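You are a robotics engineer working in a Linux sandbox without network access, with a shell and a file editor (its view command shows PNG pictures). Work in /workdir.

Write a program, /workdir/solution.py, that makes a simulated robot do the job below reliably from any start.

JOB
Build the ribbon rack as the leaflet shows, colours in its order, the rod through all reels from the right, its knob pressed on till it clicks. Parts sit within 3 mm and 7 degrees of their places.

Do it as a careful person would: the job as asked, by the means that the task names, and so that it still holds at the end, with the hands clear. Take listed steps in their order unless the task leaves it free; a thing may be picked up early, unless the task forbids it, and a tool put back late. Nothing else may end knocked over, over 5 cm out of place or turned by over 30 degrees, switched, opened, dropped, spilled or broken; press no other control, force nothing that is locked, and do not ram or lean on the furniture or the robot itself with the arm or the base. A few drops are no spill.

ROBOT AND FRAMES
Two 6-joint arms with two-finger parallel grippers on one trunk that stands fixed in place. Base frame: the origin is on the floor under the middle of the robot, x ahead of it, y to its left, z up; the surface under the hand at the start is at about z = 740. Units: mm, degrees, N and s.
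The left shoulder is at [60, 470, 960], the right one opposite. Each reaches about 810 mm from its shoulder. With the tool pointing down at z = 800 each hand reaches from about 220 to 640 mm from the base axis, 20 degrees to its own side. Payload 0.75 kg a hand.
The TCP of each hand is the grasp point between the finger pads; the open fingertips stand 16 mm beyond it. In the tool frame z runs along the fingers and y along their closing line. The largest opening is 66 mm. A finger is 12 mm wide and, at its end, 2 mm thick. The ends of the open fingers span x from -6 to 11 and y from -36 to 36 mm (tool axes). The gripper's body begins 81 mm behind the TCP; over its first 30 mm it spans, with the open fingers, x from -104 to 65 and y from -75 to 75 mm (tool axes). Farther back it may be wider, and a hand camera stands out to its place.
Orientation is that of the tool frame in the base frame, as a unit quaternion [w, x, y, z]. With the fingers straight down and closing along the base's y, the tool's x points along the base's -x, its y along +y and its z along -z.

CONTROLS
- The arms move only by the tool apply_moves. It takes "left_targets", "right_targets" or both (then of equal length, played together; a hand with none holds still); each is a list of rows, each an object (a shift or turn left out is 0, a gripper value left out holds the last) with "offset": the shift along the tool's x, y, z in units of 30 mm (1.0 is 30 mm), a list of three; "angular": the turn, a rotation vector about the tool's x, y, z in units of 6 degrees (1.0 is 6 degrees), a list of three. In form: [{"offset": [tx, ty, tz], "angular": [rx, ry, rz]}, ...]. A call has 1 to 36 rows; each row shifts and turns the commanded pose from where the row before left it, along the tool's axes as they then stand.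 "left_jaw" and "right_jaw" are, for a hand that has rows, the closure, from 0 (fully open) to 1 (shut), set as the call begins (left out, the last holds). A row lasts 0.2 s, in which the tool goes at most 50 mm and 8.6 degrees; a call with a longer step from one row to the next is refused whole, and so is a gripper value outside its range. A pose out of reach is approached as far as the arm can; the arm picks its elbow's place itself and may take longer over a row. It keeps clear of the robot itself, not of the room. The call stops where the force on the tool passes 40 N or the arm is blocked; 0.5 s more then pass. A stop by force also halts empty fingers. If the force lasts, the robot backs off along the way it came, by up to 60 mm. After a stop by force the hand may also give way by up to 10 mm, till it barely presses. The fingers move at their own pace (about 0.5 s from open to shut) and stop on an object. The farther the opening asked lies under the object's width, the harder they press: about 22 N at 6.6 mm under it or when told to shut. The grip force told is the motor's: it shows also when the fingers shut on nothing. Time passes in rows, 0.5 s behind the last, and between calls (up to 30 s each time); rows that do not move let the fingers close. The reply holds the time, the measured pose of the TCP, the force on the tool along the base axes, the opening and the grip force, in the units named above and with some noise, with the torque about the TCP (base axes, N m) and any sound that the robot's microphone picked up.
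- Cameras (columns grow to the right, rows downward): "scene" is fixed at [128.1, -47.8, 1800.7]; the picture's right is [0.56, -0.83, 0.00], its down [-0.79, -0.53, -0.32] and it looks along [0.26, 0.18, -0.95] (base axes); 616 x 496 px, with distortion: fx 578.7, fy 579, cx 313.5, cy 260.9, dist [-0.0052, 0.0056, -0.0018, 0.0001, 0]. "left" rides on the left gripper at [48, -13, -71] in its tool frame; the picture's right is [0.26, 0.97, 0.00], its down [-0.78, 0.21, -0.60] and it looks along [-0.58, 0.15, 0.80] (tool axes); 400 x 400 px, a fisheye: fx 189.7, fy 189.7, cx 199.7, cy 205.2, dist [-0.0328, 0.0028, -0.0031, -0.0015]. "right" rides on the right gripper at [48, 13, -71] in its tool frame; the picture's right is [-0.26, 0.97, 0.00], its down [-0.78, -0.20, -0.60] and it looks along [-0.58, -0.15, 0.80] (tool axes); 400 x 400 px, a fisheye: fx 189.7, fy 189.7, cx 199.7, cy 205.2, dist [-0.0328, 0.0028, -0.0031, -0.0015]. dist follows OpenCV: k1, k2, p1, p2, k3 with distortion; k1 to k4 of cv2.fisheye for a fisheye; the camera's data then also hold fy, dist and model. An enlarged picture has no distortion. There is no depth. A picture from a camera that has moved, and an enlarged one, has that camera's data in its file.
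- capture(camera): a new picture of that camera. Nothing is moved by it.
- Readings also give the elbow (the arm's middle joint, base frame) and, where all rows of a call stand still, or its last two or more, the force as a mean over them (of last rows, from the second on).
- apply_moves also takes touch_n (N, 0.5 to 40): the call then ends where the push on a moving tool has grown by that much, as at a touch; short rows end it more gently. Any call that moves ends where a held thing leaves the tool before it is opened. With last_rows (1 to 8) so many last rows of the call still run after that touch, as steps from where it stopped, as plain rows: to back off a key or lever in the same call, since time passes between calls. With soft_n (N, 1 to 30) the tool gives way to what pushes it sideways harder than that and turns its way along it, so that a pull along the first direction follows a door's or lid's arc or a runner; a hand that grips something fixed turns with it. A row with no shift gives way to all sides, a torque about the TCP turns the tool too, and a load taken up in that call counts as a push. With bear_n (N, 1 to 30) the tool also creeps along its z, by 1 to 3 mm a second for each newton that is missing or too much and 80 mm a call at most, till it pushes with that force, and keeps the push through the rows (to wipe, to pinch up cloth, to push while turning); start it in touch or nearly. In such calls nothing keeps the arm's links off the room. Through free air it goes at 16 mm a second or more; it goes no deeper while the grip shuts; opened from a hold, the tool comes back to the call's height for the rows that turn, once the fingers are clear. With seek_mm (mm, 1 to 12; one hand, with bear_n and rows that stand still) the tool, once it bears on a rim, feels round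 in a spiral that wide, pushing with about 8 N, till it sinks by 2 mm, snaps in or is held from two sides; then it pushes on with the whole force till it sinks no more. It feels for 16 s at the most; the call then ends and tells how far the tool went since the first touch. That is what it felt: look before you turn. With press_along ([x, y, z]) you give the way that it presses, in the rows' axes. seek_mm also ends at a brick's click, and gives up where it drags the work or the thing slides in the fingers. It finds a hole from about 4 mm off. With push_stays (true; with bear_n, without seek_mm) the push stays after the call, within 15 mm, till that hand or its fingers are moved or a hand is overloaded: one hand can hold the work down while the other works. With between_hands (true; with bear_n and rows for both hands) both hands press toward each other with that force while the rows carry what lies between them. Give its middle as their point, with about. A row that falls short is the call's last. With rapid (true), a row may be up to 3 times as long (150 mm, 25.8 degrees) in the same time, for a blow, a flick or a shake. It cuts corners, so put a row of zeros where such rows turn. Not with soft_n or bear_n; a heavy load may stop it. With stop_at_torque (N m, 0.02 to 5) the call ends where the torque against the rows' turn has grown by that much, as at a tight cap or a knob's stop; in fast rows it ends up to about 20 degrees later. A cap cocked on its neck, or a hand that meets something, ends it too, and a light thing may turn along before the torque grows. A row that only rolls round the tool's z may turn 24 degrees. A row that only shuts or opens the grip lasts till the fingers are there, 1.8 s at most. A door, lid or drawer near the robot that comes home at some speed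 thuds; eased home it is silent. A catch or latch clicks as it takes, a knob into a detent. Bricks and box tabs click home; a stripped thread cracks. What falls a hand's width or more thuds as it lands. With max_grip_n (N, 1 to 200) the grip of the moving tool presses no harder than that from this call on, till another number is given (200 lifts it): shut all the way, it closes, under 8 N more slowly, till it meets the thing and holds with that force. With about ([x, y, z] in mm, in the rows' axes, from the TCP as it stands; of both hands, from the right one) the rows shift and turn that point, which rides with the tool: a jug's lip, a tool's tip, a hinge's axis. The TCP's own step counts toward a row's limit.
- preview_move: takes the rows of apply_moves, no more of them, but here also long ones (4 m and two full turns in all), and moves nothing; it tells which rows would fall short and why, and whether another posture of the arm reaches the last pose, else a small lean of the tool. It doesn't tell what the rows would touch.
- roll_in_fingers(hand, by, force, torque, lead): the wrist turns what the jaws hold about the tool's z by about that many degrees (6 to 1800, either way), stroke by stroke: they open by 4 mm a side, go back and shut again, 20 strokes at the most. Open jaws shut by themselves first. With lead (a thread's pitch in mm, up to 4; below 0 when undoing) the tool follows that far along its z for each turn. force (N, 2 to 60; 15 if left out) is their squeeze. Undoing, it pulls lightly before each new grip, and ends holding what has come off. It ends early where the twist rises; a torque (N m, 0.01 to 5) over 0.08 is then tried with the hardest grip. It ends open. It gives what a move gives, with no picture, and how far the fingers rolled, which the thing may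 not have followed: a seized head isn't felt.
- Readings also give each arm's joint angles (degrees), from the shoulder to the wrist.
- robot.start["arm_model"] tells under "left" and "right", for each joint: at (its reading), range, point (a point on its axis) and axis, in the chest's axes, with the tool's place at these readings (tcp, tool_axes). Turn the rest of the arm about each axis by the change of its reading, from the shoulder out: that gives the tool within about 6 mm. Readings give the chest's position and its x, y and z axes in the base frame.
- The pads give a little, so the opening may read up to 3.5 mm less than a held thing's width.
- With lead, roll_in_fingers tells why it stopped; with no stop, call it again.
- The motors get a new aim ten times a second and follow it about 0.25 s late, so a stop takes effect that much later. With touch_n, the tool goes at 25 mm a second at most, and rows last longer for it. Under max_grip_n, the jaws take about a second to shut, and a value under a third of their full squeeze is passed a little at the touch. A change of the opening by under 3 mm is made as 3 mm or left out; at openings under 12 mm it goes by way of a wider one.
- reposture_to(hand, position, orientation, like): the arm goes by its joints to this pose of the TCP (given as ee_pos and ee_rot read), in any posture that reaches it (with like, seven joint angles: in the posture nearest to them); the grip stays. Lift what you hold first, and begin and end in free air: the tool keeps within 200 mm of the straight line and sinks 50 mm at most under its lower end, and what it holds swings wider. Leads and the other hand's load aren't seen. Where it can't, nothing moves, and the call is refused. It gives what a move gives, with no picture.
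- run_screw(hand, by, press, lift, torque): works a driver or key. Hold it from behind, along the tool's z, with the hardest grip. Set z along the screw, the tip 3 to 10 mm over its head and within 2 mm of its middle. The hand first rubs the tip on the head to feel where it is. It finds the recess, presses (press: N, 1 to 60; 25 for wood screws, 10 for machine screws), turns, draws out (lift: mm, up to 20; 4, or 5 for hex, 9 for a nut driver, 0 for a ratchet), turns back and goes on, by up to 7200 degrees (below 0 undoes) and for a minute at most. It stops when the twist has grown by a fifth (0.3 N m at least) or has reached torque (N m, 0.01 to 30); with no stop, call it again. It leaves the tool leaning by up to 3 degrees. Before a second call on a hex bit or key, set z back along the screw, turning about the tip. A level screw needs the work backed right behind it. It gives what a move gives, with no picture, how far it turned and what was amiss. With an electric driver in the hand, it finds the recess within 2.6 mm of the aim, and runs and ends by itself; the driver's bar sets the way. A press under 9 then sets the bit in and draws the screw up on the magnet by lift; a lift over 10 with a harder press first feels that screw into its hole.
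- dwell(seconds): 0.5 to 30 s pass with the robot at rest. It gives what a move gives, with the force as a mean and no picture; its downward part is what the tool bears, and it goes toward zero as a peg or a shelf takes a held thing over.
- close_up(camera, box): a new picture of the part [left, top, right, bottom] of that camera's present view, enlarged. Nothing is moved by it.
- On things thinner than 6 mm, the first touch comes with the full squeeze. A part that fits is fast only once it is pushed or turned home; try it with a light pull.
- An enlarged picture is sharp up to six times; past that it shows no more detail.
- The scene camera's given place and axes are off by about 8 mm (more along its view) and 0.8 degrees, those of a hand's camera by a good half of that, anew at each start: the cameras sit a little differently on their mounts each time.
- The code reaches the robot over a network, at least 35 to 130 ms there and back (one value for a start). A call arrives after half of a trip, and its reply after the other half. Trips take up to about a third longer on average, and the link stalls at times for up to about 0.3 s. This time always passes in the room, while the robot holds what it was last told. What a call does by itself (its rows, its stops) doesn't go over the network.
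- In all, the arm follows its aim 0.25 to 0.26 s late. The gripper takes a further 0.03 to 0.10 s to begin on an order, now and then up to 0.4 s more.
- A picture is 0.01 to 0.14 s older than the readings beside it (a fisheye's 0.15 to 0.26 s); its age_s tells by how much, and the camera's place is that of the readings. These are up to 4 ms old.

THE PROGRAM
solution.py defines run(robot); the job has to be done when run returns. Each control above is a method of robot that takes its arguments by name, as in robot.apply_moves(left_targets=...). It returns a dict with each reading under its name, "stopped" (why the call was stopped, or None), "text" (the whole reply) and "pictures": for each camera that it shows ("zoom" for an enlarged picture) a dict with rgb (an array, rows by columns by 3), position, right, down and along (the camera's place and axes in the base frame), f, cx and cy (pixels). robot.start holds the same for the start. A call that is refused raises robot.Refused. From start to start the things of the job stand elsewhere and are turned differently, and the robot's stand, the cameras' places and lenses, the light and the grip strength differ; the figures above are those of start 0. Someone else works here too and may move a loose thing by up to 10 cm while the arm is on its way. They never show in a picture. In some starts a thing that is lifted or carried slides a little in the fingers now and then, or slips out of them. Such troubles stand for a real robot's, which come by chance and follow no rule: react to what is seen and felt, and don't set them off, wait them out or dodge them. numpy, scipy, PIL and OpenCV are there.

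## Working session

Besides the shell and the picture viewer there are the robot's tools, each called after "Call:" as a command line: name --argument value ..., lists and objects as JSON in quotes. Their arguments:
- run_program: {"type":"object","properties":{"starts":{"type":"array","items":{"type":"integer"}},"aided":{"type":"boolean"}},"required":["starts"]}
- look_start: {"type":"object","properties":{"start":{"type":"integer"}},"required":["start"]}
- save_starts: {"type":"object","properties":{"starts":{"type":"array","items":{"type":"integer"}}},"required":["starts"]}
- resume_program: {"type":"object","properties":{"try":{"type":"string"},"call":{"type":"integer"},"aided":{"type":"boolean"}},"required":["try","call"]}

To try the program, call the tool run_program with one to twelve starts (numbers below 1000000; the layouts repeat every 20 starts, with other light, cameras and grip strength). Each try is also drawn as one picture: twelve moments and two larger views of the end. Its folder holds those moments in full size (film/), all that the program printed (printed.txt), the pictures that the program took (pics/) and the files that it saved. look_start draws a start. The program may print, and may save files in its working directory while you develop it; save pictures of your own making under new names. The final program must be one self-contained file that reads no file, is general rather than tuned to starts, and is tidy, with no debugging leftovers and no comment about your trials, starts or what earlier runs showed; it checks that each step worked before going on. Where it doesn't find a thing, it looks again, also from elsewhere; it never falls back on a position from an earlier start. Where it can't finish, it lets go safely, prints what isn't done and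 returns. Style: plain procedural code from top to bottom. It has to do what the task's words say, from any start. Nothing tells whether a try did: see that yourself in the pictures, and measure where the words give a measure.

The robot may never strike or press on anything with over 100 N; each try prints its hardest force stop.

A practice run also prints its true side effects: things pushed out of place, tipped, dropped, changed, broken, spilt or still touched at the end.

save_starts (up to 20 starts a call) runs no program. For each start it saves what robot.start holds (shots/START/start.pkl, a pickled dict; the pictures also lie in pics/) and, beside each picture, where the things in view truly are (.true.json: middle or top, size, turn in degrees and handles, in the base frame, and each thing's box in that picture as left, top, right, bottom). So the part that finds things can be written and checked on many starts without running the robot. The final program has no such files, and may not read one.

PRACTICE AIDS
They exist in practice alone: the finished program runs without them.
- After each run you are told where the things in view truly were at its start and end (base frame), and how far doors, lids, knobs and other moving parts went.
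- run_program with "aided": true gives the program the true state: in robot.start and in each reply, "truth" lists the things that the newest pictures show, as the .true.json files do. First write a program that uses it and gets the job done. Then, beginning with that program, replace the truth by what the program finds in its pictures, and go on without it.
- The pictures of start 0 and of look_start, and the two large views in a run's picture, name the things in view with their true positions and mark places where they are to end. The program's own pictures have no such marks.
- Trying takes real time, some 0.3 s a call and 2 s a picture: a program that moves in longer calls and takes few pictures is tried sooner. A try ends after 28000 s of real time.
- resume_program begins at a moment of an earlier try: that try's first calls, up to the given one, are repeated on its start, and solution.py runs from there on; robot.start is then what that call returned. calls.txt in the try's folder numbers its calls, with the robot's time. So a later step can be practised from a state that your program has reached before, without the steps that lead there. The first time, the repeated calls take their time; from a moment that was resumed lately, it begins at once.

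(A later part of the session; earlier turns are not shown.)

```bash
cd /workdir/dev; cat src/handle.py src/site.py
```

```text
# ---------------------------------------------------------------- shifting loose parts about

GRIPS = {"end": [grip_at((0, 0, 66), 90, tilt) for tilt in (22, 28, 34, 16, 40, 46)],
         "divider": [grip_at((0, 0, 62), 90, tilt) for tilt in (22, 28, 34, 16, 40)],
         "reel": [grip_at((0, 0, 1), 0, tilt) for tilt in (8, 14, 0, -8)],
         "reel 0": [grip_at((3, 0, 1), 0, tilt) for tilt in (-5, 0, 5, 10)],
         "reel 4": [grip_at((-3, 0, 1), 0, tilt) for tilt in (15, 20, 10)],
         "rod": [grip_at((9, 0, 0), 180, tilt) for tilt in (25, 15, 35)],
         "knob": [turn(EY, -90) @ grip_at((0, 0, 2), 0, tilt) for tilt in (42, 38, 34, 55, 62)],
         "bar": [grip_at((0, 0, 2.5), 0, tilt) for tilt in (15, 25, 5, 35)]}


def fitting_grips(name):
    """The hand that fits a part, and the grips that it can do that with, the best first."""
    return "right" if name in ("rod", "bar") else "left", GRIPS.get(name) or GRIPS[kind_of(name)]


def any_grips(kind):
    """All the ways to hold a part: plates by the rim, or edgewise with the fingertips level with their far face."""
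    if kind in EDGEWISE:
        centre, half = BODIES[kind]["centre"], BODIES[kind]["half"]
        rim = [shift(*centre + (half - 14) * turn(EX, a)[:3, 2]) @ turn(EX, a) @ grip_at((0, 0, 0), yaw, 0)
               for a in range(0, 360, 15) for yaw in (90, -90)]
        y, z = (-42.25, 72.3) if kind == "end" else (0, 44)
        return rim + [grip_at((side * (half[0] - 7.4 * np.cos(np.radians(tilt - 45))), y, z), 90 - 90 * way * side, way * tilt)
                      for tilt in (45, 52, 38, 70, 90) for side in (1, -1) for way in (1, -1)]
    tilts = sorted(np.arange(-180, 180, 7.5) if kind in ("reel", "knob") else (-30, -10, 10, 30), key=lambda tilt: abs(tilt - 15))
    return [grip_at((x, 0, 0), yaw, tilt) @ shift(z=-2.5 * (kind == "bar"))
            for x in {"rod": (-45, 9, -80, -120), "bar": (0, 35, 70)}.get(kind, [0]) for tilt in tilts for yaw in (0, 180)]


def free_places(w, name, others):
    """Poses in which a part can lie on free spots of the table, the roomiest and nearest first."""
    body, middle = body_of(name), middle_of(w, name)
    spots = WORKTOP[np.all(WORKTOP[:, :2] % 20 == 0, axis=1) & (map_at(w["table"], WORKTOP) > 20)]
    reach = ARM_REACH - np.min([np.linalg.norm(spots + HAND * EZ - shoulder, axis=1) for shoulder in SHOULDER.values()], axis=0)
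    room = np.array([gap([(BODIES["knob"], pose(spot))], others, 70) for spot in spots])
    spots, places = spots[np.argsort(0.06 * np.linalg.norm(spots - middle, axis=1) - np.minimum(room, 2 * reach))], []
    for _ in range(14):
        for spot in spots[:1]:
            places += [raised(pose(spot) @ lie, -apply(lie, body["skin"])[:, 2].min()) for lie in stable_lies(kind_of(name), 30)]
            spots = spots[np.linalg.norm(spots - spot, axis=1) > 65]
    return [T for T in places if map_at(w["table"], apply(T, body["skin"])).min() > 0 and gap([(body, T)], others, 15) > 12]


def plan_shift(w, name, others, handy):
    """The first of the fewest moves, each a grip and a place, after which a part lies handy."""
    holder, places = w["parent"][name], free_places(w, name, others)
    holds = [(hand, grip) for grip in any_grips(kind_of(name)) for hand in SIDE if held(w, hand) in (None, name)]
    if holder in SIDE:
        queue = [(holder, inv(w["value"][name]), None, None)]
    else:
        around = standing(w, (name,))
        options = [(*easiest(hand, name, where(w, name), grip, around), hand, grip) for hand, grip in holds]
        queue = [(hand, grip, twin, None) for score, twin, hand, grip in sorted(options, key=lambda o: -round(o[0] / 3)) if score > 0]
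    for hand, grip, twin, first in queue:
        width = span(name, grip)[1]
        reached = [ease(hand, T @ grip, width, others) > 12 for T in places]
        for T in (T for T, ok in zip(places, reached) if ok):
            move_on = first or (hand, grip, twin, T)
            if handy(T):
                return move_on
            usable = [ease(h, T @ g, span(name, g)[1], others) > 12 for h, g in holds]
            queue += [(*hold, None, move_on) for hold, ok in zip(holds, usable) if ok]
            holds = [hold for hold, ok in zip(holds, usable) if not ok]
        places = [T for T, ok in zip(places, reached) if not ok]
    raise Trouble("no hand can lay the %s where it is handy" % name)


def put_down(w, hand, T):
    name = held(w, hand)
    travel(w, hand, raised(carrying(w, hand, T), 25))
    check_grip(w, hand)
    see_held(w, hand, snap(w, hand, corners_of(w, name), 0.1), name)
    move(w, hand, [raised(carrying(w, hand, T), 7)], 30)
    settle(w, hand, raised(carrying(w, hand, T), 7), shift(), (4, 4, 3), degrees=1)
    move(w, hand, [raised(carrying(w, hand, T), -1.5)], 20)
    release(w, hand, T)
    move(w, hand, [above(where(w, hand), 45)])
    expect(w, hand, corners_of(w, name), [name], 0.15)


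def shift_part(w, name, taken=()):
    """Puts a part down elsewhere or another way up, on its way to lying handy for the hand that fits it."""
    fitter, grips = fitting_grips(name)
    others = standing(w, (name,)) + list(taken)
    hand, grip, twin, T = plan_shift(w, name, others, lambda T: any(easiest(fitter, name, T, g, others)[0] > 15 for g in grips))
    if held(w, hand) != name:
        ready(w, hand)
        grasp(w, hand, name, grip, (1.5, 0.8, 0.8), twin)
        move(w, hand, [raised(where(w, hand), 30)], 40)
    put_down(w, hand, T)


# ---------------------------------------------------------------- a place to build in

# The poses that a hand has to reach over the rack, each with others that would do instead.
RACK_WORK = [("left", [grip_at((x, 0, 120), 90, tilt) for tilt in (33, 45)]) for x in END_X]
RACK_WORK += [("left", [shift(x, ROD_Y, 122) @ turn(EX, roll) @ grip_at((0, 0, 0), 0, tilt) for roll in (15, 30)])
              for x, tilt in ((62, 15), (0, 10), (-62, 0))]
RACK_WORK += [("right", [shift(x, ROD_Y, 65) @ turn(EX, roll) @ grip_at((0, 0, 0), 180, 25) for roll in (0, -20)]) for x in (95, 300)]
RACK_WORK += [("left", [grip_at((-110, ROD_Y, 80), 180, -50)]), ("right", [grip_at((0, NOTCH_Y, 120), 180, 20)])]


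def leeway(hand, T):
    """How many mm a hand has to spare at a pose, in its reach and before the robot itself."""
    room = room_at(hand, T)
    return room if room < 0 else min(room, 3 * gap(gripper(T, 42), ROBOT, 20) - 30)


def flat_pose(x, y, yaw):
    return shift(x, y, TABLE) @ turn(EZ, yaw)


def choose_site(w):
    """A pose for the base where both hands can work on it, clear of the small parts if that can be had."""
    now = where(w, "base")
    grid = np.array([(now[0, 3], now[1, 3], yaw_of(now))] + [
        (x, y, yaw) for x in range(270, 500, 10) for y in range(-140, 150, 10) for yaw in range(-135, -65, 5)])
    c, s = np.cos(np.radians(grid[:, 2:])), np.sin(np.radians(grid[:, 2:]))

    def placed(points):
        points = np.asarray(points, float)
        return np.stack([grid[:, :1] + c * points[:, 0] - s * points[:, 1],
                         grid[:, 1:2] + s * points[:, 0] + c * points[:, 1], TABLE + points[:, 2] + 0 * c], axis=2)

    def distance(name, xs, ys):
        points = apply(where(w, name), body_of(name)["skin"][::3])
        dx, dy = points[:, 0] - grid[:, :1], points[:, 1] - grid[:, 1:2]
        x, y = c * dx + s * dy, c * dy - s * dx
        return np.maximum(np.maximum(xs[0] - x, x - xs[1]), np.maximum(ys[0] - y, y - ys[1])).min(axis=1)

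    def least(rooms):
        return np.min([np.max([np.minimum(room, most) for room, most in zip(ways, (28, 9))], axis=0) for ways in rooms], axis=0)

    room = least([ARM_REACH - np.linalg.norm(placed([apply(T, -HAND * EZ) for T in poses]) - SHOULDER[hand], axis=2).T
                  for hand, poses in RACK_WORK])
    free = np.min([distance(name, (-100, 100), (-58, 58)) for name in ("stand", "cradle", "rest", "rod", "leaflet")], axis=0)
    loose = {name: distance(name, (-100, 100), (-58, 58)) < 20 for name in ("knob", "bar")}
    inside = map_at(w["table"], placed(level_frame((-100, 100), (-58, 58), 0))).min(axis=1)
    lever = np.abs((grid[:, :2] - SHOULDER["left"][:2]) * np.hstack([s, -c])).sum(axis=1)
    score = 0.5 * np.minimum(free, 30) - 5 * np.maximum(14 - free, 0) - 10 * loose["knob"] - 14 * loose["bar"]
    score -= 30 * (inside == 0) + 0.15 * np.maximum(lever - 480, 0) + 0.01 * np.linalg.norm(grid[:, :2] - now[:2, 3], axis=1)
    score[0] += 10 + 10 * loose["knob"][0] + 14 * loose["bar"][0]
    worth, best = lambda room: room - 3 * np.maximum(9 - room, 0), (-np.inf, 0)
    for k in np.argsort(-score - worth(room)):
        if score[k] + worth(room[k]) < best[0]:
            break
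        left = least([[leeway(hand, flat_pose(*grid[k]) @ T) for T in poses] for hand, poses in RACK_WORK])
        best = max(best, (score[k] + worth(left), k))
    return flat_pose(*grid[best[1]])


def remaining(T, site):
    return np.linalg.norm(T[:2, 3] - site[:2, 3]) + abs(wrap(yaw_of(T) - yaw_of(site)))


def base_way(w, hand, grip, site, others):
    """The poses through which a grip slides the base as near to its site as it can."""
    now = where(w, "base")
    start, end = np.array([*now[:2, 3], yaw_of(now)]), np.array([*site[:2, 3], yaw_of(site)])
    end[2] = start[2] + wrap(end[2] - start[2])
    spins = (0, -360 * np.sign(end[2] - start[2])) if abs(end[2] - start[2]) > 120 else (0,)
    asides = sorted(((dx, dy) for dx in (0, -30, 30, -60, 60) for dy in (0, -35, 35, -70, -105)), key=np.linalg.norm)
    ways = [[end]] + [[(*end[:2] + aside, start[2]), (*end[:2] + aside, end[2] + spin), end + (0, 0, spin)]
                      for aside in asides for spin in spins]
    near, best = min(gap([(BODIES["base"], T)], others, 13) - 1 for T in (now, site)), [now]
    for way in ways:
        stops, poses = np.array([start] + way), []
        for a, b in zip(stops, stops[1:]):
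            n = int(max(np.linalg.norm(b[:2] - a[:2]) / 10, abs(b[2] - a[2]) / 5)) + 1
            poses += [flat_pose(*(a + (b - a) * k / n)) for k in range(1, n + 1)]
        for k, T in enumerate(poses):
            if room_at(hand, T @ grip) < 4 or gap([(BODIES["base"], T)] + gripper(T @ grip, 42), others, 13) < near:
                break
            if remaining(T, site) < remaining(best[-1], site):
                best = poses[:k + 1]
        if remaining(best[-1], site) < 1:
            break
    return best


def plan_base_move(w, site, but=()):
    """How far from the site the base is left, the hand, its grip across a pair of ribs, and the way."""
    now, others, plans = where(w, "base"), standing(w, ("base",) + but), []
    for x in (0, 31, -31, 62, -62):
        for tilt in (10, 20, 0, -10, 30, -20, 38, -30):
            for hand in SIDE:
                for yaw in (0, 180):
                    height = BASE_TOP + 5.2 * abs(np.sin(np.radians(tilt)))
                    grip = shift(x, ROD_Y, height) @ tool_turn(yaw, tilt) @ shift(-PINCH[0], 0, -16)
                    if min(room_at(hand, raised(now @ grip, z)) for z in (0, 45)) > 8 and gap(gripper(now @ grip, 58), others) > 10:
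                        poses = base_way(w, hand, grip, site, others)
                        plans.append((remaining(poses[-1], site), hand, grip, poses))
                        if plans[-1][0] < 1:
                            return plans[-1]
        if len(plans) > 5:
            break
    return min(plans, key=lambda plan: plan[0], default=(np.inf, None, None, None))


def slide_base(w, hand, grip, poses):
    """The base is too heavy to be carried far out, so the hand only takes some of its weight."""
    grasp(w, hand, "base", raised(grip, -0.5), (3, 2, 1))
    grip = inv(w["value"]["base"])
    follow(w, hand, [raised(T, 8) @ grip for T in [where(w, "base")] + poses + poses[-1:]])
    check_grip(w, hand)
    move(w, hand, [poses[-1] @ grip], 30)
    release(w, hand, flat_pose(*where(w, "base")[:2, 3], yaw_of(where(w, "base"))))
    move(w, hand, [lifted(hand, where(w, hand), 70)], 100, 66)
    expect(w, hand, corners_of(w, "base"), ["base"], 0.12)


def lay_base(w):
    """Brings the base to where both hands reach it, with its front towards the robot."""
    for _ in range(10):
        site = choose_site(w)
        far = remaining(where(w, "base"), site)
        if far < 9:
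            return
        left, hand, grip, poses = plan_base_move(w, site)
        if left > max(far / 3, 10):
            left, hand, grip, poses = plan_base_move(w, site, ("knob", "bar"))
        if left > far - 5:
            print("No hand can bring the base to a better place.")
            return
        swept = [(BODIES["base"], T) for T in poses[::3] + [poses[-1], site]]
        in_way = [name for name in SEAT if w["parent"][name] in SIDE]
        in_way += [name for name in ("knob", "bar") if gap([(body_of(name), where(w, name))], swept) < 10]
        if in_way:
            shift_part(w, in_way[0], swept)
        elif ready(w, hand):
            slide_base(w, hand, grip, poses)
    raise Trouble("the base did not get to its place")
```

```bash
cd /workdir/dev; cat src/steps.py src/main.py
```

```text
# ---------------------------------------------------------------- putting the parts in

def in_rack(w, hand, T):
    """The tool pose at which the part in a hand has the pose T in the rack."""
    return carrying(w, hand, where(w, "base") @ T)


def take(w, name, goals, limits=(1.5, 1.2, 1.5)):
    """Lifts a part with the grip that suits it best where it lies and in one of its poses in the rack.
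    A part that lies awkwardly is turned first."""
    hand, grips = fitting_grips(name)
    if held(w, hand) == name and min(np.linalg.norm(six(w["value"][name] @ grip) * np.repeat([1, 40], 3)) for grip in grips) < 20:
        return
    for _ in range(4):
        if w["parent"][name] not in SIDE:
            ready(w, hand)
            others, options = standing(w, (name,)), []
            for k, grip in enumerate(grips):
                taking, twin = easiest(hand, name, where(w, name), grip, others)
                placing = max(ease(hand, where(w, "base") @ T @ grip, span(name, grip)[1], others) for T in goals)
                if taking > (-10 if w["parent"][name] else 2):
                    options.append((min(taking, placing) - 0.05 * k, grip, twin))
            if options:
                _, grip, twin = max(options, key=lambda option: option[0])
                anchor(w, hand)
                grasp(w, hand, name, grip, limits, twin)
                move(w, hand, [raised(where(w, hand), 30)], 40)
                check_grip(w, hand)
                return
        shift_part(w, name)
    raise Trouble("the %s hand cannot get at the %s" % (hand, name))


def rolled(w, hand, seat, approach):
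    """The seat of the round part in a hand, rolled so that the hand comes from above, as far as it
    has room there and where it approaches from."""
    def worth(T):
        _, back, down = (T @ inv(w["value"][held(w, hand)]))[:3, 2] * [1, 1, -1]
        room = min(leeway(hand, in_rack(w, hand, U)) for U in (T, shift(*approach) @ T))
        return min(room, 15) - 20 * abs(np.arctan2(back, down))

    return max((seat @ turn(EX, a) for a in range(-180, 180, 4)), key=worth)


def see_work(w, hand, corners, names=(), camera=None):
    """Looks at a part of the rack, and at how the part in the hand stands to it."""
    check_grip(w, hand)
    name, camera = held(w, hand), camera or hand
    view = snap(w, camera, apply(where(w, "base"), corners))
    if not observe(w, camera, view, "base"):
        raise lost(w, "base")
    see_held(w, camera, view, name)
    for other in names:
        observe(w, camera, view, other)


def line_up(w, hand, T, point, limits, degrees=1.2):
    """Brings a point of the part in a hand to where it is when the part has the pose T in the rack."""
    return settle(w, hand, in_rack(w, hand, T), where(w, "base"), limits, apply(w["value"][held(w, hand)], point), degrees)


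def check_seat(w, hand, name, spread, corners):
    """Looks at a part that was let go, and returns how it stands to its seat."""
    jostle(w, "base")
    hang(w, name, "base", w["value"][name], spread)
    expect(w, hand, apply(where(w, "base"), corners), ["base", name])
    return inv(SEAT[name]) @ w["value"][name]


def seat_plate(w, name):
    """Sets an end or a divider in its slot: the front corner goes in first and finds the slot's end."""
    hand, seat = "left", SEAT[name]
    half, lean = (46, 4) if kind_of(name) == "end" else (30, 6)
    corner, foot = -half * EY, np.array([-half * EY, half * EY])
    region = box_corners(seat[0, 3] + np.array([-45, 45]), (-58, 50), (0, 75))

    def leaning(back, depth, degrees=lean):
        return seat @ shift(0, back - half, BASE_TOP - SLOT_FLOOR - depth) @ turn(EX, degrees) @ shift(y=half)

    take(w, name, [leaning(3, 0)], (2, 1, 2))
    travel(w, hand, in_rack(w, hand, leaning(3, -30)))
    for _ in range(4):
        see_work(w, hand, region)
        move(w, hand, [in_rack(w, hand, leaning(3, -6))], 40)
        see_work(w, hand, region)
        line_up(w, hand, leaning(3, -5), corner, (0.6, 1.5, 3))
        move(w, hand, [in_rack(w, hand, T) for T in (
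            leaning(3, 5), leaning(-1.5, 5.5), leaning(-1, 8, 0), leaning(0, 11.5, 0))], 20)
        jostle(w, "base")
        loosen(w, name, 3 * slip_of(w, name))
        see_work(w, hand, region)
        if apply(between(w, "base", name), foot)[:, 2].max() < SLOT_FLOOR + 4.5:
            break
        move(w, hand, [raised(where(w, hand), 25)], 40)
    else:
        raise Trouble("the %s does not go into its slot" % name)
    release(w, hand)
    move(w, hand, [raised(where(w, hand), 40), drawn_in(hand, where(w, "base") @ shift(20, 0, 45) @ between(w, "base", hand))])
    w["value"][name] = seat
    off = check_seat(w, hand, name, spread_of([0.3, 0.7, 2], [3, 1.5, 0.4]), region)
    if apply(off, foot)[:, 2].max() > 2.5:
        raise Trouble("the %s is not down in its slot" % name)


def seat_reel(w, name):
    """Lowers a reel, held across its width, between its two plates."""
    hand, seat = "left", SEAT[name]
    x = seat[0, 3]
    plates = [n for n in SEAT if kind_of(n) in ("end", "divider") and abs(SEAT[n][0, 3] - x) < 20]
    region = box_corners((x - 45, x + 45), (-58, 58), (0, 110))
    take(w, name, [seat @ turn(EX, a) for a in range(-20, 21, 10)], (1.5, 1, 1.5))
    seat = rolled(w, hand, seat, (0, 0, 85))
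    travel(w, hand, in_rack(w, hand, raised(seat, 85)))
    for _ in range(4):
        see_work(w, hand, region, plates)
        move(w, hand, [in_rack(w, hand, raised(seat, 70))], 40)
        see_work(w, hand, region, plates)
        faces = [apply(w["value"][n], [body_of(n)["half"][0] * np.sign(x - SEAT[n][0, 3]), 0, 73])[0] for n in plates]
        midway = shift(np.mean(faces) - x) @ seat
        line_up(w, hand, raised(midway, 69), -29 * seat[2, :3], (0.6, 2, 4))
        move(w, hand, [in_rack(w, hand, raised(midway, 50))], 25)
        see_work(w, hand, region)
        if between(w, "base", name)[2, 3] < REEL_Z + 55:
            break
        move(w, hand, [raised(where(w, hand), 22)], 40)
    else:
        raise Trouble("the %s does not go between its plates" % name)
    move(w, hand, [in_rack(w, hand, raised(seat, 25))], 30)
    move(w, hand, [in_rack(w, hand, raised(seat, -0.5))], 30)
    release(w, hand)
    move(w, hand, [where(w, hand) @ shift(z=-15), lifted(hand, where(w, hand) @ shift(z=-15), 45)])
    w["value"][name] = SEAT[name]
    off = check_seat(w, hand, name, spread_of([1, 1.5, 2], [0.01, 1.5, 1.5]), region)
    if np.any(np.array([abs(off[0, 3]), abs(off[1, 3]), off[2, 3]]) > (4, 3, 3)):
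        raise Trouble("the %s does not sit on its ribs" % name)


def rattle(w):
    """Allows for the rack having been touched: the ends lean in their slots, and the base slides."""
    jostle(w, "base")
    for name in ("end 0", "end 1"):
        loosen(w, name, spread_of([0.2, 0.2, 0.1], [0.05, 2, 0.1]))


ROD_TIP = -ROD_LENGTH * EX


def rod_tip(w):
    return apply(between(w, "base", "rod"), ROD_TIP)


def threaded(w):
    """Whether the rod's tip is in the rack or through it."""
    x, y, z = rod_tip(w)
    return -125 < x < 92 and np.hypot(y - ROD_Y, z - ROD_Z) < 14 and between(w, "base", "rod")[0, 0] > 0.9


def hold_rod(w):
    """Takes hold of the head of the rod, which is in the rack."""
    if held(w, "right") != "rod":
        ready(w, "right")
        grip = GRIPS["rod"][0]
        grasp(w, "right", "rod", grip, twin=easiest("right", "rod", where(w, "rod"), grip, standing(w, ("rod",)))[1])


def pull_rod(w):
    """Draws the rod straight out of the rack."""
    hold_rod(w)
    move(w, "right", [carrying(w, "right", where(w, "rod") @ shift(112 - rod_tip(w)[0]))], 25)
    jostle(w, "base", 6, 2)


def draw_rod(w, mm):
    """Moves the rod, which is in the rack, to the right."""
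    base = where(w, "base")
    settle(w, "right", pose(mm * base[:3, 0]) @ where(w, "right"), base, (0.5, 3, 3), degrees=3, tries=5)


def thread_rod(w, name):
    """Holds the rod by its head and feeds it through the rack from the right, a bay at a time."""
    hand = "right"
    if threaded(w):
        pull_rod(w)
    take(w, name, [SEAT[name] @ turn(EX, a) for a in (0, 15, -15)])
    seat = rolled(w, hand, SEAT[name], (215, 0, 10))

    def tip_at(x, dy=0.0, dz=0.0):
        return shift(x + ROD_LENGTH - seat[0, 3], dy, dz) @ seat

    def see_tip():
        rattle(w)
        see_work(w, hand, box_corners((0, rod_tip(w)[0] + 150), (-58, 58), (0, 84)), ["end 1"], "left")

    travel(w, hand, in_rack(w, hand, tip_at(115, 0, 10)))
    base = where(w, "base")
    mouth, entering = apply(base, (95, ROD_Y, ROD_Z)), gripper(in_rack(w, hand, tip_at(65)), 42)
    watch(w, "left", mouth, base[:3, :3] @ [-0.3, -0.1, -1], entering)
    see_tip()
    move(w, hand, [in_rack(w, hand, tip_at(93))], 30)
    see_tip()
    watch(w, "left", mouth, base[:3, :3] @ [-0.3, 1, -0.5], entering)
    for aside in ((0, 0), (0, 0), (2, 2), (-2, -2), (-2, 2), (2, -2)):
        see_tip()
        line_up(w, hand, tip_at(91, *aside), ROD_TIP, (3, 1, 1), 0.8)
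        move(w, hand, [in_rack(w, hand, tip_at(72, aside[0], aside[1] + 1))], 20)
        see_tip()
        if rod_tip(w)[0] < 78:
            break
        move(w, hand, [in_rack(w, hand, tip_at(93))], 30)
    else:
        raise Trouble("the rod does not find the first hole")
    watch(w, "left", apply(base, (-95, ROD_Y, ROD_Z)), base[:3, :3] @ [0.3, 1, -0.7])
    expect(w, "left", corners_of(w, "base"), ["base"])
    drift = np.zeros(2)
    for x in (56, 31, 0, -31, -62, -100):
        for aside in ((0, 0.5), (0, 2.5), (2, 1), (-2, 1), (0, -2)):
            move(w, hand, [in_rack(w, hand, tip_at(x, *(aside - drift)))], 20)
            jostle(w, "base", 3, 1)
            expect(w, "left", corners_of(w, "base"), ["base"])
            if rod_tip(w)[0] < x + 7:
                drift += 0.7 * ((between(w, "base", name) - seat)[1:3, 3] - aside)
                break
            move(w, hand, [in_rack(w, hand, tip_at(rod_tip(w)[0] + 10))], 20)
        else:
            raise Trouble("the rod does not get through")
    for _ in range(4):
        rattle(w)
        loosen(w, name, spread_of([1.5, 0.3, 0.3], 0.1))
        see_work(w, hand, box_corners((-110, -30), (-58, 58), (0, 84)), ["end 0"], "left")
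        short = (between(w, "base", name) - seat)[0, 3]
        if short < 1.5:
            return
        draw_rod(w, -0.5 - short)
    raise Trouble("the rod is not home")


STIFFNESS = np.array([1.35, 4.3, 4.1, 1.15, 2.1, 0.2])
MOST_LEAD = np.radians(7.1)


def squeeze(w, pushes, bias):
    """One step of pressing: each hand is kept at a pose and leads it by as much as its force takes.
    Tells whether the arms could press harder."""
    aims, spare = {}, True
    for hand, (goal, force) in pushes.items():
        q = reading_for(w, hand, goal)
        T, points, axes = chain(hand, q)
        lead = np.radians(np.cross(axes, apply(T, PINCH) - points) @ force / 1000 / STIFFNESS)
        bias[hand] = bias[hand] + 0.5 * (q - w["joints"][hand])
        share = min(1, MOST_LEAD / np.abs(lead + bias[hand] + q - w["joints"][hand]).max())
        aims[hand] = [q + lead_of(hand, q)[0] + share * lead + bias[hand]] * 3
        spare = spare and share > 0.85
    try:
        command(w, aims)
    except Trouble:
        return False
    return spare


def press_knob(w, name):
    """Sets the knob on the rod's tip and presses it home against the right hand, which holds the rod's head."""
    hand = "left"
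    region = box_corners((-130, -30), (-58, 58), (0, 84))
    if w["parent"][name] == "rod":
        return
    take(w, name, [SEAT[name] @ R for R in ROLLS])
    hold_rod(w)
    seat = rolled(w, hand, SEAT[name], (-35, 0, 15))
    travel(w, hand, in_rack(w, hand, shift(-35, 0, 15) @ seat))
    for x in (-26, -19):
        see_work(w, hand, region, ["end 0", "rod"])
        move(w, hand, [in_rack(w, hand, shift(x) @ seat)], 30)
    see_work(w, hand, region, ["end 0", "rod"])
    line_up(w, hand, shift(-19) @ seat, 10 * EX, (2.5, 0.9, 0.9))
    move(w, hand, [in_rack(w, hand, shift(-2) @ seat)], 15)
    rattle(w)
    see_work(w, hand, region, ["end 0"])
    axis, holding = where(w, "base")[:3, 0], where(w, "right")
    bias, w["clicked"] = {h: np.zeros(6) for h in SIDE}, False
    for force in range(2, 29, 2):
        along = between(w, "base", name)[0, 3] - seat[0, 3]
        pushes = {hand: (in_rack(w, hand, shift(along) @ seat), force * axis), "right": (holding, -force * axis)}
        if not squeeze(w, pushes, bias) or w["clicked"]:
            break
    if w["clicked"]:
        hang(w, name, "rod", inv(SEAT["rod"]) @ SEAT[name], spread_of([0.2, 0.5, 0.5], [0.01, 1, 1]))
    command(w, {h: led(w, h, [w["joints"][h]] * 3) for h in SIDE})
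    if held(w, hand):
        raise Trouble("the knob does not click home")
    set_jaw(w, hand, SPANS[name][1])
    move(w, hand, [where(w, hand) @ shift(z=-30)])


def offsets_along_rod(w):
    """Looks how far the knob and each of the reels are to the right of their places."""
    jostle(w, "base", 2, 0.7)
    rattle(w)
    for name in REELS:
        hang(w, name, "base", SEAT[name], spread_of([2, 0.7, 0.7], [0.01, 1.5, 1.5]))
    loosen(w, "rod", spread_of([1, 0.3, 0.3], 0.2))
    region = apply(where(w, "base"), box_corners((-110, 100), (-58, 58), (0, 84)))
    if not all(look(w, "left", region, ["base", "end 0", "knob", "end 1"] + REELS)[:3]):
        raise Trouble("the camera does not show the knob on the rack")
    return np.array([(between(w, "base", name) - SEAT[name])[0, 3] for name in ["knob"] + REELS])


def centre_rod(w):
    """The rod drags the reels and tips the plates. It is run to the left stop, where all lie the same
    way, and then drawn back to the middle."""
    hold_rod(w)
    base = where(w, "base")
    watch(w, "left", apply(base, (-30, ROD_Y, ROD_Z)), base[:3, :3] @ [0.1, 1, -1.5])
    draw_rod(w, min(-0.6, -3.8 - offsets_along_rod(w)[0]))
    for _ in range(4):
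        off = offsets_along_rod(w).mean()
        if abs(off) < 0.7:
            break
        draw_rod(w, -0.9 * off)
    release(w, "right")
    move(w, "right", [where(w, "right") @ shift(z=-30)])
    if abs(offsets_along_rod(w).mean()) > 1.6:
        raise Trouble("the rod does not rest in the middle")


def lay_bar(w, name):
    """Lays the guide bar in the notches of the two ends."""
    hand = "right"
    region = box_corners((-100, 100), (-58, 20), (0, 100))
    seats = [SEAT[name] @ F for F in FLIPS]

    def see_bar():
        for camera in ("right", "left"):
            see_work(w, hand, region, ["end 0", "end 1"], camera)

    take(w, name, seats, (3, 1.2, 1.5))
    seat = max(seats, key=lambda T: room_at(hand, in_rack(w, hand, T)))
    travel(w, hand, in_rack(w, hand, raised(seat, 35)))
    base = where(w, "base")
    watch(w, "left", apply(base, (-70, NOTCH_Y, 75)), base[:3, :3] @ [0.2, 1, -0.6], gripper(in_rack(w, hand, seat), 25), (170, 200))
    for _ in range(4):
        see_bar()
        move(w, hand, [in_rack(w, hand, raised(seat, 18))], 30)
        see_bar()
        line_up(w, hand, raised(seat, 18), np.zeros(3), (0.8, 0.7, 3), 0.8)
        move(w, hand, [in_rack(w, hand, raised(seat, -1))], 20)
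        see_bar()
        if apply(between(w, "base", name), [80 * EX, -80 * EX])[:, 2].max() < seat[2, 3] + 4:
            break
        move(w, hand, [raised(where(w, hand), 25)], 40)
    else:
        raise Trouble("the bar does not go into its notches")
    release(w, hand)
    move(w, hand, [lifted(hand, where(w, hand), 50)])
    w["value"][name] = seat
    off = check_seat(w, "left", name, spread_of([2, 1, 2], [1, 1, 0.5]), region)
    if abs(off[0, 3]) > 2.2 or apply(off, [80 * EX, -80 * EX])[:, 2].max() > 3:
        raise Trouble("the bar does not lie in its place")


# ---------------------------------------------------------------- the job

def back_off(w, hand):
    """Frees a hand from whatever it was doing when a step failed."""
    anchor(w, hand)
    check_grip(w, hand)
    name = held(w, hand)
    if name == "base":
        release(w, hand, where(w, name))
        lost(w, name)
    elif name == "rod" and threaded(w):
        if rod_tip(w)[0] > -88:
            pull_rod(w)
        else:
            release(w, hand)
    elif name == "knob" and np.linalg.norm((between(w, "base", name) - SEAT[name])[:3, 3]) < 20:
        move(w, hand, [carrying(w, hand, where(w, name) @ shift(-22))], 20)
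    if where(w, hand)[2, 3] < TABLE + 140:
        goal = drawn_in(hand, above(where(w, hand), 50))
        move(w, hand, [goal if room_at(hand, goal) > 0 else lifted(hand, where(w, hand), 50)], 40,
             None if held(w, hand) else opening(w, hand) + 10)


def regroup(w):
    """Backs both hands off and finds what is lost. A base that is still empty may be put right again."""
    for hand in SIDE:
        back_off(w, hand)
    while w["lost"]:
        find(w, w["lost"][0])
        w["lost"].pop(0)
    if "table" in w and "base" not in w["parent"].values():
        lay_base(w)


def lay_aside(w, hand):
    if held(w, hand):
        put_down(w, hand, plan_shift(w, held(w, hand), standing(w), lambda T: True)[3])


STEPS = ([("finding the parts", survey), ("laying the base", lay_base)]
         + [("setting in the " + name, seat_plate, name) for name in ("end 1", "end 0", *("divider %d" % k for k in range(4)))]
         + [("setting in the " + name, seat_reel, name) for name in REELS]
         + [("threading the rod", thread_rod, "rod"), ("pressing the knob on", press_knob, "knob"),
            ("centring the rod", centre_rod), ("laying the bar", lay_bar, "bar"), ("taking the hands away", stand_clear)])


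def carry_out(w, what, step, *names):
    """Does a step, and begins it again after a trouble. Tells whether it got done."""
    for attempt in range(8):
        try:
            if attempt or not w["aim"]:
                regroup(w)
            step(w, *names)
            return True
        except (Trouble, w["robot"].Refused) as trouble:
            print("Trouble while %s: %s" % (what, trouble))
    return False


def run(robot):
    w, steps = new_world(robot), list(STEPS)
    while steps and carry_out(w, *steps[0]):
        steps.pop(0)
    if not steps:
        print("The rack is built.")
        return
    for hand in SIDE:
        for action in (back_off, lay_aside, park):
            try:
                action(w, hand)
            except (Trouble, robot.Refused) as trouble:
                print("Trouble while letting go:", trouble)
    print("Not done: " + ", ".join(step[0] for step in steps) + ".")
```

```bash
cd /workdir/dev; cat src/debug.py replay.py b.sh lib.py
```

```text
# ======== DEV ONLY
import pickle, time as _time
from PIL import Image as _Image
np.set_printoptions(precision=2,suppress=True,linewidth=200)
_LOG=open('log.txt','w'); _N=[0]; _CALLS=[]; _SHOT={}; _QUIET=[0]
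def dbg(*a):
    print('[%d]'%_N[0],*a,file=_LOG,flush=True)
class _Wrap:
    def __init__(s,r): s._r=r; s.start=r.start; s.Refused=r.Refused
    def __getattr__(s,n):
        def f(**k):
            try: r=getattr(s._r,n)(**k)
            except s.Refused as e:
                dbg('REFUSED',n,e); _CALLS.append((n,k,str(e))); raise
            _N[0]+=1
            _CALLS.append((n,k,{a:({c:{x:y for x,y in p.items() if x!='rgb'} for c,p in b.items()} if a=='pictures' else b) for a,b in r.items()}))
            if r.get('stopped'): dbg('STOPPED',r['stopped'])
            extra=[] if 'truth' in r and not 'heard' in r['text'] else [l[:200] for l in r['text'].split('\n') if 'click' in l or not l.startswith(('time','left','right','chest','stopped')) and 'of its own' not in l and l!='taken']
            if extra: dbg('TEXT',extra)
            return r
        return f
def _draw(w,camera,view,name,fit,shape=None):
    key=id(view)
    if key not in _SHOT:
        _SHOT.clear()
        _SHOT[key]=(view,'ov_%04d_%s.jpg'%(_N[0],camera[0]),cv2.resize(view['rgb'],None,fx=1.5,fy=1.5,interpolation=cv2.INTER_CUBIC),[])
    _,fn,im,names=_SHOT[key]
    shape=shape or (finger_shape(opening(w,name)) if name in SIDE else shape_of(name))
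    col=[(0,255,0),(0,255,255),(255,255,0),(255,0,255)][len(names)%4]; names.append(name)
    pts=visible_edges(view,shape,fit['pose'],screens(w,camera,name))[0]
    for u in project(view,apply(fit['pose'],pts)) if len(pts) else []:
        cv2.circle(im,(int(((u[0]+.5)*1.5-.5)*16),int(((u[1]+.5)*1.5-.5)*16)),11,col,-1,cv2.LINE_AA,4)
    cv2.putText(im,'%d %s %.2f'%(_N[0],name,fit['match']),(4,14*len(names)),0,.45,col,1,cv2.LINE_AA)
    _Image.fromarray(im).save(fn,quality=88)
_match=match
def match(w,camera,view,name,*a,**k):
    t=_time.time()
    fit=_match(w,camera,view,name,*a,**k)
    if fit is None: dbg('  match',camera,name,None)
    else:
        dbg('  match',camera,name,'n',fit['count'],'m %.2f odd %.1f'%(fit['match'],fit['odd']),'chg',fit['change']*[1,1,1,57.3,57.3,57.3],'sd',np.sqrt(np.diag(np.linalg.inv(np.linalg.inv(fit['spread'])+fit['info'])))*[1,1,1,57.3,57.3,57.3],'%.1fs'%(_time.time()-t))
        if not _QUIET[0]:
            _draw(w,camera,view,name,fit,*a[:1])
    return fit
_best_pose=best_pose; _observe=observe
def best_pose(*a,**k):
    _QUIET[0]=1
    try: return _best_pose(*a,**k)
    finally: _QUIET[0]=0
def observe(*a,**k):
    _QUIET[0]=0
    return _observe(*a,**k)
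_likely=likely_poses
def likely_poses(*a):
    t=_time.time(); r=_likely(*a); dbg('  likely',len(a[4]),[(round(float(s),2),T[:3,3].round().tolist(),round(yaw_of(T))) for s,T in sorted(r,key=lambda o:-o[0])[:3]],'%.1fs'%(_time.time()-t)); return r
_find=find
def find(w,name,*a,**k):
    dbg('FIND',name); r=_find(w,name,*a,**k); T=where(w,name); dbg('FOUND',name,r[0],T[:3,3].round(1),'yaw %.1f'%yaw_of(T),'up',T[2,:3]); return r
_settle=settle
def settle(w,hand,goal,frame,limits,point=PINCH,*a,**k):
    n=_N[0]; o0=miss(w,hand,goal,point); R=frame[:3,:3].T
    ok=_settle(w,hand,goal,frame,limits,point,*a,**k); o=miss(w,hand,goal,point)
    dbg('  settle',hand,ok,_N[0]-n,'from',R@o0[0],R@np.degrees(o0[1]),'to',R@o[0],R@np.degrees(o[1]))
    return ok
_travel=travel
def travel(w,hand,goal,*a,**k):
    t=_time.time(); _travel(w,hand,goal,*a,**k); o=miss(w,hand,goal,PINCH)
    dbg('  travel',hand,'at',where(w,hand)[:3,3].round(1),'miss',o[0],np.degrees(o[1]),'room %.0f'%room_at(hand,goal),'w',opening(w,hand),'%.1fs'%(_time.time()-t))
_set_jaw=set_jaw
def set_jaw(w,hand,width):
    _set_jaw(w,hand,width); dbg('  jaw',hand,width,opening(w,hand),w['reply'][hand+'_grip_force'])
_DEG=np.array([1,1,1,57.3,57.3,57.3])
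_see_work=see_work
def see_work(w,hand,*a,**k):
    _see_work(w,hand,*a,**k); n=held(w,hand); dbg('  WORK',n,six(inv(SEAT[n])@between(w,'base',n))*_DEG)
_check_seat=check_seat
def check_seat(w,hand,name,*a,**k):
    r=_check_seat(w,hand,name,*a,**k); dbg('  SEAT',name,six(r)*_DEG); return r
_move=move
def move(w,hand,goals,*a,**k):
    _move(w,hand,goals,*a,**k); o=miss(w,hand,goals[-1],PINCH)
    dbg('  move',hand,'at',where(w,hand)[:3,3].round(1),'miss',o[0],np.degrees(o[1]),'F',w['reply'][hand+'_force'],'w',opening(w,hand))
_squeeze=squeeze
def squeeze(w,pushes,bias):
    r=_squeeze(w,pushes,bias); dbg('  press %.0f'%np.linalg.norm(pushes['left'][1]),r,'knob',(between(w,'base','knob')-SEAT['knob'])[:3,3],'rod',(between(w,'base','rod')-SEAT['rod'])[:3,3],w['reply']['left_mean force'],w['reply']['right_mean force']); return r
_centre_rod=centre_rod
def centre_rod(w):
    _centre_rod(w); dbg('  CENTRED',{n:round(float((between(w,'base',n)-SEAT[n])[0,3]),1) for n in list(SEAT)[:13]})
def save_world(w):
    pickle.dump({k:v for k,v in w.items() if k not in ('robot','reply')},open('w_%d.pkl'%_N[0],'wb'))
def load_world(robot):
    """resume: /workdir/dev/resume.txt lists run folders; the one whose saved time fits is taken"""
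    import glob
    best=None
    for line in open('/workdir/dev/resume.txt').read().split('\n'):
        if line.strip():
            run,n=line.split(); w=pickle.load(open('/workdir/runs/%s/w_%s.pkl'%(run,n),'rb'))
            d=sum(np.linalg.norm(w['read'][h][:3,3]-robot.start[h+'_ee_pos']) for h in SIDE)
            if best is None or d<best[0]: best=(d,w,int(n),run)
    d,w,n,run=best; _N[0]=n; w['robot']=robot; take_reply(w,robot.start); dbg('RESUMED',run,n,d)
    return w
_print=print
def print(*a,**k):
    if 'file' in k: return _print(*a,**k)
    dbg('PRINT',*a); _print('[%d]'%_N[0],*[str(x)[:130] for x in a])
def _stepwrap(d,f):
    def g(w,*a):
        dbg('STEP',d); w['todo']=d; save_world(w); return f(w,*a)
    return g
STEPS[:]=[(d,_stepwrap(d,globals()[f.__name__]),*a) for d,f,*a in STEPS]
_regroup=regroup
def regroup(w):
    dbg('REGROUP'); save_world(w); _regroup(w)
_easiest=easiest
def easiest(hand,name,T,grip,others):
    return _easiest(hand,name,T,grip,others)
_grasp=grasp
def grasp(w,hand,name,grip,limits=(1.5,1.2,1.5),twin=np.eye(4)):
    T=where(w,name)@twin@grip
    dbg('GRASP',hand,name,'ease %.1f'%ease(hand,T,span(name,grip)[1],standing(w,(name,))),'z',T[:3,2],'y',T[:3,1]); _grasp(w,hand,name,grip,limits,twin)
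_plan_shift=plan_shift
def plan_shift(w,name,*a):
    t=_time.time(); r=_plan_shift(w,name,*a); dbg('SHIFT',name,r[0],'to',r[3][:3,3],'up',r[3][2,:3],'tool z',(r[3]@r[1])[:3,2],'%.1fs'%(_time.time()-t)); return r
_choose_site=choose_site
def choose_site(w):
    r=_choose_site(w); T=where(w,'base'); dbg('SITE',(r[:2,3],yaw_of(r)),'now',T[:2,3],yaw_of(T)); return r
import os as _os, json as _json
_CFG=_json.load(open('/workdir/dev/inject.json')) if _os.path.exists('/workdir/dev/inject.json') else {}
_RNG=[None]; _DROPS={}; _INTRAVEL=[0]; _ROBOT=[None]
_travel2=travel
def travel(w,hand,goal,*a,**k):
    _INTRAVEL[0]=1
    try: return _travel2(w,hand,goal,*a,**k)
    finally: _INTRAVEL[0]=0
_follow=follow
def follow(w,hand,poses,width=None):
    n=held(w,hand)
    if _INTRAVEL[0] and n in SEAT and _DROPS.get(n,0)<_CFG.get('most',1) and _RNG[0].random()<_CFG.get(kind_of(n),0):
        _DROPS[n]=_DROPS.get(n,0)+1; k=int(_RNG[0].integers(1,min(len(poses),_CFG.get('rows',14))+1))
        dbg('INJECT',n,'row',k,'of',len(poses)); _print('[%d] INJECT'%_N[0],n)
        _follow(w,hand,poses[:k]); _follow(w,hand,poses[k-1:k+2],min(66,opening(w,hand)+20)); _set_jaw(w,hand,0); anchor(w,hand)
        raise Trouble('injected drop')
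    return _follow(w,hand,poses,width)
def _truth(kind=None):
    r=_ROBOT[0]
    return r.capture(camera='scene').get('truth') if 'truth' in r.start else None
_NAMES={'end':'rack end','divider':'rack divider','rod':'reel rod','knob':'rod knob','bar':'guide bar','base':'ribbon rack base'}
def _true_of(w,name,tr):
    key=_NAMES.get(kind_of(name)) or (RIBBONS[int(name[-1])]+' satin reel' if name in REELS else name)
    c=middle_of(w,name); ts=sorted((t for t in tr if key in t['name']),key=lambda t:np.linalg.norm(t['centre']-c))
    return (np.round(c-ts[0]['centre'],1),ts[0]['centre'],ts[0]['yaw'],ts[0]['tilt']) if ts else None
_find2=find
def find(w,name):
    again=name in w['value'] and name in SEAT
    try: return _find2(w,name)
    finally:
        if again and 'truth' in _ROBOT[0].start: dbg('  TRUE',name,_true_of(w,name,_ROBOT[0]._r_capture()))
def _judge(tr):
    b=[t for t in tr if t['name']=='ribbon rack base'][0]; B=inv(shift(*b['centre'][:2],TABLE)@turn(EZ,b['yaw']))
    P={n:[apply(B,t['centre']) for t in tr if k in t['name']] for n in SEAT for k in [_NAMES.get(kind_of(n)) or RIBBONS[int(n[-1])]+' satin']}
    out={}
    for n in SEAT:
        goal=apply(SEAT[n],body_of(n)['centre']); out[n]=min((p-goal for p in P[n]),key=np.linalg.norm,default=np.full(3,99.))
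    worst=max(out,key=lambda n:np.linalg.norm(out[n]))
    dbg('JUDGE',{n:v.round(1).tolist() for n,v in out.items()})
    _print('worst',worst,out[worst].round(1),'x:',' '.join('%.1f'%out[n][0] for n in SEAT))
_run=run
def run(robot):
    r=_Wrap(robot); _ROBOT[0]=r; r._r_capture=lambda: r.capture(camera='scene')['truth']
    dbg('CWD',_os.getcwd(),robot.start['left_ee_pos'])
    def _same(k):
        ts=_json.load(open('/workdir/shots/%d/pics/000_scene.true.json'%k))['things']
        return sum(t['name']==u['name'] and np.linalg.norm(np.subtract(t['centre'],u['centre']))<2 for t in ts for u in robot.start['truth'])>2
    if 'truth' not in robot.start or (_CFG.get('only') and not any(_same(k) for k in _CFG['only'])): _CFG.clear()
    _RNG[0]=np.random.default_rng([int(abs(x)*10) for x in robot.start['left_ee_pos']]+[int(robot.start['pictures']['scene']['rgb'].sum()),_CFG.get('seed',0)])
    try:
        _run(r)
        if 'truth' in robot.start: _judge(r._r_capture())
    except Exception:
        import traceback; dbg(traceback.format_exc()); _print('CRASH',traceback.format_exc()[-300:])
    finally:
        import resource; u=resource.getrusage(resource.RUSAGE_SELF)
        dbg('END'); _print('calls',_N[0],'cpu %.0f rss %.0f'%(u.ru_utime+u.ru_stime,u.ru_maxrss/1024)); pickle.dump(dict(start=robot.start,calls=_CALLS),open('calls.pkl','wb'))
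"""replay.py run_dir upto [src]: runs the program on a recorded try; moves jump to the recorded readings"""
import sys,re,pickle,json,os,numpy as np
from PIL import Image
np.set_printoptions(precision=1,suppress=True,linewidth=200)
d='/workdir/runs/'+sys.argv[1]; upto=int(sys.argv[2]); src=sys.argv[3] if len(sys.argv)>3 else 'src'
V=os.environ.get('V')
g={}
for m in 'geo shape parts fit belief room move grip find handle site steps main'.split(): exec(compile(open('/workdir/dev/%s/%s.py'%(src,m)).read(),m+'.py','exec'),g)
rec=pickle.load(open(d+'/calls.pkl','rb')); calls=[c for c in rec['calls'] if not isinstance(c[2],str)]
events=[(int(m[1]),m[2]) for m in (re.match(r'\[(\d+)\]\s+(travel|move|settle|jaw)',l) for l in open(d+'/log.txt')) if m]
sites=[re.findall(r'-?\d+\.?\d*',l.replace('float64','').split('SITE')[1])[:3] for l in open(d+'/log.txt') if 'SITE' in l]
N=[0]; W=[None]; ODD=[]
class Stop(Exception): pass
def play(n):
    while N[0]<n:
        c=calls[N[0]]; N[0]+=1
        if c[0] not in ('close_up','capture'): g['take_reply'](W[0],c[2])
    if N[0]>upto: raise Stop('upto')
def ev(kind):
    def f(w,*a,**k):
        for i,(n,e) in enumerate(events):
            if e==kind and n>=N[0]:
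                if any(c[0]=='close_up' for c in calls[N[0]:n]): return True
                del events[:i+1]; play(n); return True
    return f
class R:
    class Refused(Exception): pass
    start=rec['start']
    def close_up(s,camera,box):
        n=next(i for i in range(N[0],len(calls)) if calls[i][0]=='close_up'); play(n); N[0]+=1
        if calls[n][1]['camera']!=camera: raise Stop('out of step')
        p=dict(calls[n][2]['pictures']['zoom']); p['rgb']=np.array(Image.open(d+'/pics/%03d_zoom.png'%PICS[sum(c[0]=='close_up' for c in calls[:n])]).convert('RGB'))
        return {'pictures':{'zoom':p}}
PICS=sorted(int(f.split('_')[0]) for f in os.listdir(d+'/pics') if f.endswith('zoom.png'))
def anchor(w,h): W[0]=w; w['aim'][h]=w['read'][h]
g.update(travel=ev('travel'),move=ev('move'),settle=ev('settle'),set_jaw=ev('jaw'),anchor=anchor,command=lambda *a,**k:0,follow=lambda w,*a:play(N[0]+1))
g['watch']=lambda w,*a,**k:g['travel'](w)
_vp=g['viewpoints']
g['choose_site']=lambda w:g['flat_pose'](*map(float,sites.pop(0)))
_obs=g['observe']; _abs=g['absorb']; CUR=[None]
def observe(w,camera,view,name,*a,**k):
    CUR[0]=(camera,name); r=_obs(w,camera,view,name,*a,**k)
    if not r and V: print(N[0],camera,name,'not seen')
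    return r
def absorb(w,J,spread,fit):
    _abs(w,J,spread,fit)
    if 'match' in fit:
        if CUR[0][0]!='scene': ODD.append(fit['odd'])
        if V and (V=='2' or CUR[0][0]!='scene'): print(N[0],*CUR[0],'m %.2f odd %.1f'%(fit['match'],fit['odd']),fit['change']*[1,1,1,57.3,57.3,57.3],err(w) if 'stand' in w['things'] else '')
g.update(observe=observe,absorb=absorb)
k=int(d.split('start')[1])%20
tr=rec['start'].get('truth') or json.load(open('/workdir/shots/%d/pics/000_scene.true.json'%k))['things']
B0=[t for t in tr if t['name']=='ribbon rack base'][0]['centre']; E=[t['centre'] for t in json.load(open('/workdir/shots/%d/pics/000_scene.true.json'%k))['things']+tr if t['name']=='rack end']; E=[e for i,e in enumerate(E) if all(np.linalg.norm(np.subtract(e,f))>9 for f in E[:i])]
def err(w):
    J=g['sensitivity'](w,None,'stand'); S=J@w['cov']@J.T
    return '%s sd %.1f'%(g['middle_of'](w,'stand')[:2]-np.mean(E,axis=0)[:2] if len(E)==2 else None,np.sqrt((S[0,0]+S[1,1])/2))
out=[]
def step(name,f):
    def h(w,*a):
        if name=='laying the base' and not out: out.append(err(w))
        return f(w,*a)
    return h
g['STEPS'][:]=[(a,step(a,f),*b) for a,f,*b in g['STEPS']]
def regroup(w):
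    if w['aim']: raise Stop('trouble')
    W[0]=w
    for h in g['SIDE']: anchor(w,h)
g['regroup']=regroup
try: g['run'](R())
except Stop as e: why=e
w=W[0]
print(sys.argv[1],N[0],why,*out,'->',err(w) if 'stand' in w['value'] else '','odd med %.1f p90 %.1f max %.1f n %d'%(np.median(ODD),np.percentile(ODD,90),max(ODD),len(ODD)) if ODD else '',flush=True)
if V: print({h:np.degrees(w['value'][h+' joints']) for h in g['SIDE']})
#!/bin/bash
cd /workdir/dev; ./build.sh geo shape parts fit belief room move grip find handle site steps main "$@"
import pickle,sys,numpy as np
np.set_printoptions(precision=2,suppress=True,linewidth=200)
def lib(*mods):
    g={}
    for m in mods: exec(compile(open('/workdir/dev/src/%s.py'%m).read(),m+'.py','exec'),g)
    return g
```

```bash
cd /workdir/dev; ls; cat ed.py; cat lg.py; for c in 27:125 36:152 22:204 24:123 25:178 29:155 22:96 29:85; do s=${c%:*}; n=${c#*:}; echo "== $c"; grep -n "REGROUP\|FIND\|TRUE\|FOUND" ../runs/026_start$s/log.txt | awk -F'[][]' -v n=$n '$2>=n-12 && $2<=n+60' | head -4 | cut -c1-170; done; ls ../runs/026_start27/*.pkl
```

```text
__pycache__
b.sh
basefits.pkl
basefits2.pkl
build.sh
dims.py
ed.py
inject.json
layouts.py
lg.py
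lib.py
lint.py
m0.png
m1.png
m2.png
m3.png
mon.sh
mont.py
o1.txt
o2.txt
p1.py
plan.py
replay.py
resume.txt
smoke.py
src
src_020
src_021
src_022
src_023
src_026
t.py
t_arm.py
t_base.py
t_col.py
t_col2.py
t_err.py
t_find.py
t_fing.py
t_fing2.py
t_fr.py
t_fr2.py
t_fr3.py
t_j.py
t_k.py
t_k2.py
t_knob.py
t_leaf.py
t_leaf2.py
t_leaf3.py
t_pl.py
t_plan.py
t_plat.py
t_rr.py
t_s2.py
t_s3.py
t_sim.py
t_site.py
t_thr.py
t_tr.py
u.py
v.png
v0.png
v10.png
v2.png
def sub(f,a,b,c=1):
    s=open('/workdir/dev/src/'+f).read(); assert s.count(a)>=1,(f,a); open('/workdir/dev/src/'+f,'w').write(s.replace(a,b) if c==0 else s.replace(a,b,c))
"""lg.py run_dir a b [grep]: short log of calls a..b; of several fits in a row to one thing only the last"""
import sys,re
d,a,b=sys.argv[1],int(sys.argv[2]),int(sys.argv[3]); pat=sys.argv[4] if len(sys.argv)>4 else ''
out=[]
for l in open('/workdir/runs/%s/log.txt'%d):
    m=re.match(r'\[(\d+)\]\s+(.*)',l)
    if not m or not a<=int(m[1])<=b: continue
    t=re.sub(r' +',' ',m[2]); t=re.sub(r' sd \[.*','',t); t=re.sub(r'(\d\.\d)\d+(?=[ \]])',lambda k:k[0] if ' m ' in t[max(0,k.start()-3):k.start()] else k[1],t).replace('[ ','[').replace(' ]',']').replace('np.float64','').replace('array','')
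    if t.startswith(('travel','move')): t=re.sub(r'(miss \[[^\]]*\]) \[[^\]]*\]',r'\1',t)
    if pat and not re.search(pat,t): continue
    key=(m[1],)+tuple(t.split(' n ')[0].split()) if t.startswith('match') else None
    if key and out and out[-1][0]==key: out.pop()
    out.append((key,m[1]+' '+t[:150]))
print('\n'.join(t for _,t in out))
== 27:125
257:[121] REGROUP
259:[122] REGROUP
261:[125] FIND divider 0
296:[133] FOUND divider 0 scene [ 346.2 -240.   750.9] yaw -2.5 up [0.06 1.   0.03]
== 36:152
315:[148] REGROUP
317:[149] REGROUP
319:[152] FIND divider 2
== 22:204
402:[201] REGROUP
404:[202] REGROUP
405:[204] FIND divider 3
688:[240] FOUND divider 3 left [455.4 206.9 770.4] yaw 88.0 up [-0.4  -0.87  0.29]
== 24:123
252:[120] REGROUP
254:[121] REGROUP
255:[123] FIND divider 0
== 25:178
343:[175] REGROUP
345:[176] REGROUP
346:[178] FIND divider 3
== 29:155
342:[152] REGROUP
344:[153] REGROUP
345:[155] FIND divider 1
== 22:96
215:[93] REGROUP
217:[94] REGROUP
218:[96] FIND end 0
255:[104] FOUND end 0 scene [402.5 134.5 746.4] yaw -101.4 up [-0.97 -0.05  0.22]
== 29:85
214:[82] REGROUP
216:[83] REGROUP
217:[85] FIND end 0
254:[93] FOUND end 0 scene [457.1 226.2 784.9] yaw -101.0 up [-0.  1. -0.]
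../runs/026_start27/calls.pkl
../runs/026_start27/w_0.pkl
../runs/026_start27/w_110.pkl
../runs/026_start27/w_121.pkl
../runs/026_start27/w_122.pkl
../runs/026_start27/w_134.pkl
../runs/026_start27/w_159.pkl
../runs/026_start27/w_2.pkl
../runs/026_start27/w_26.pkl
../runs/026_start27/w_264.pkl
../runs/026_start27/w_341.pkl
../runs/026_start27/w_342.pkl
../runs/026_start27/w_344.pkl
../runs/026_start27/w_346.pkl
../runs/026_start27/w_348.pkl
../runs/026_start27/w_76.pkl
../runs/026_start27/w_94.pkl
```

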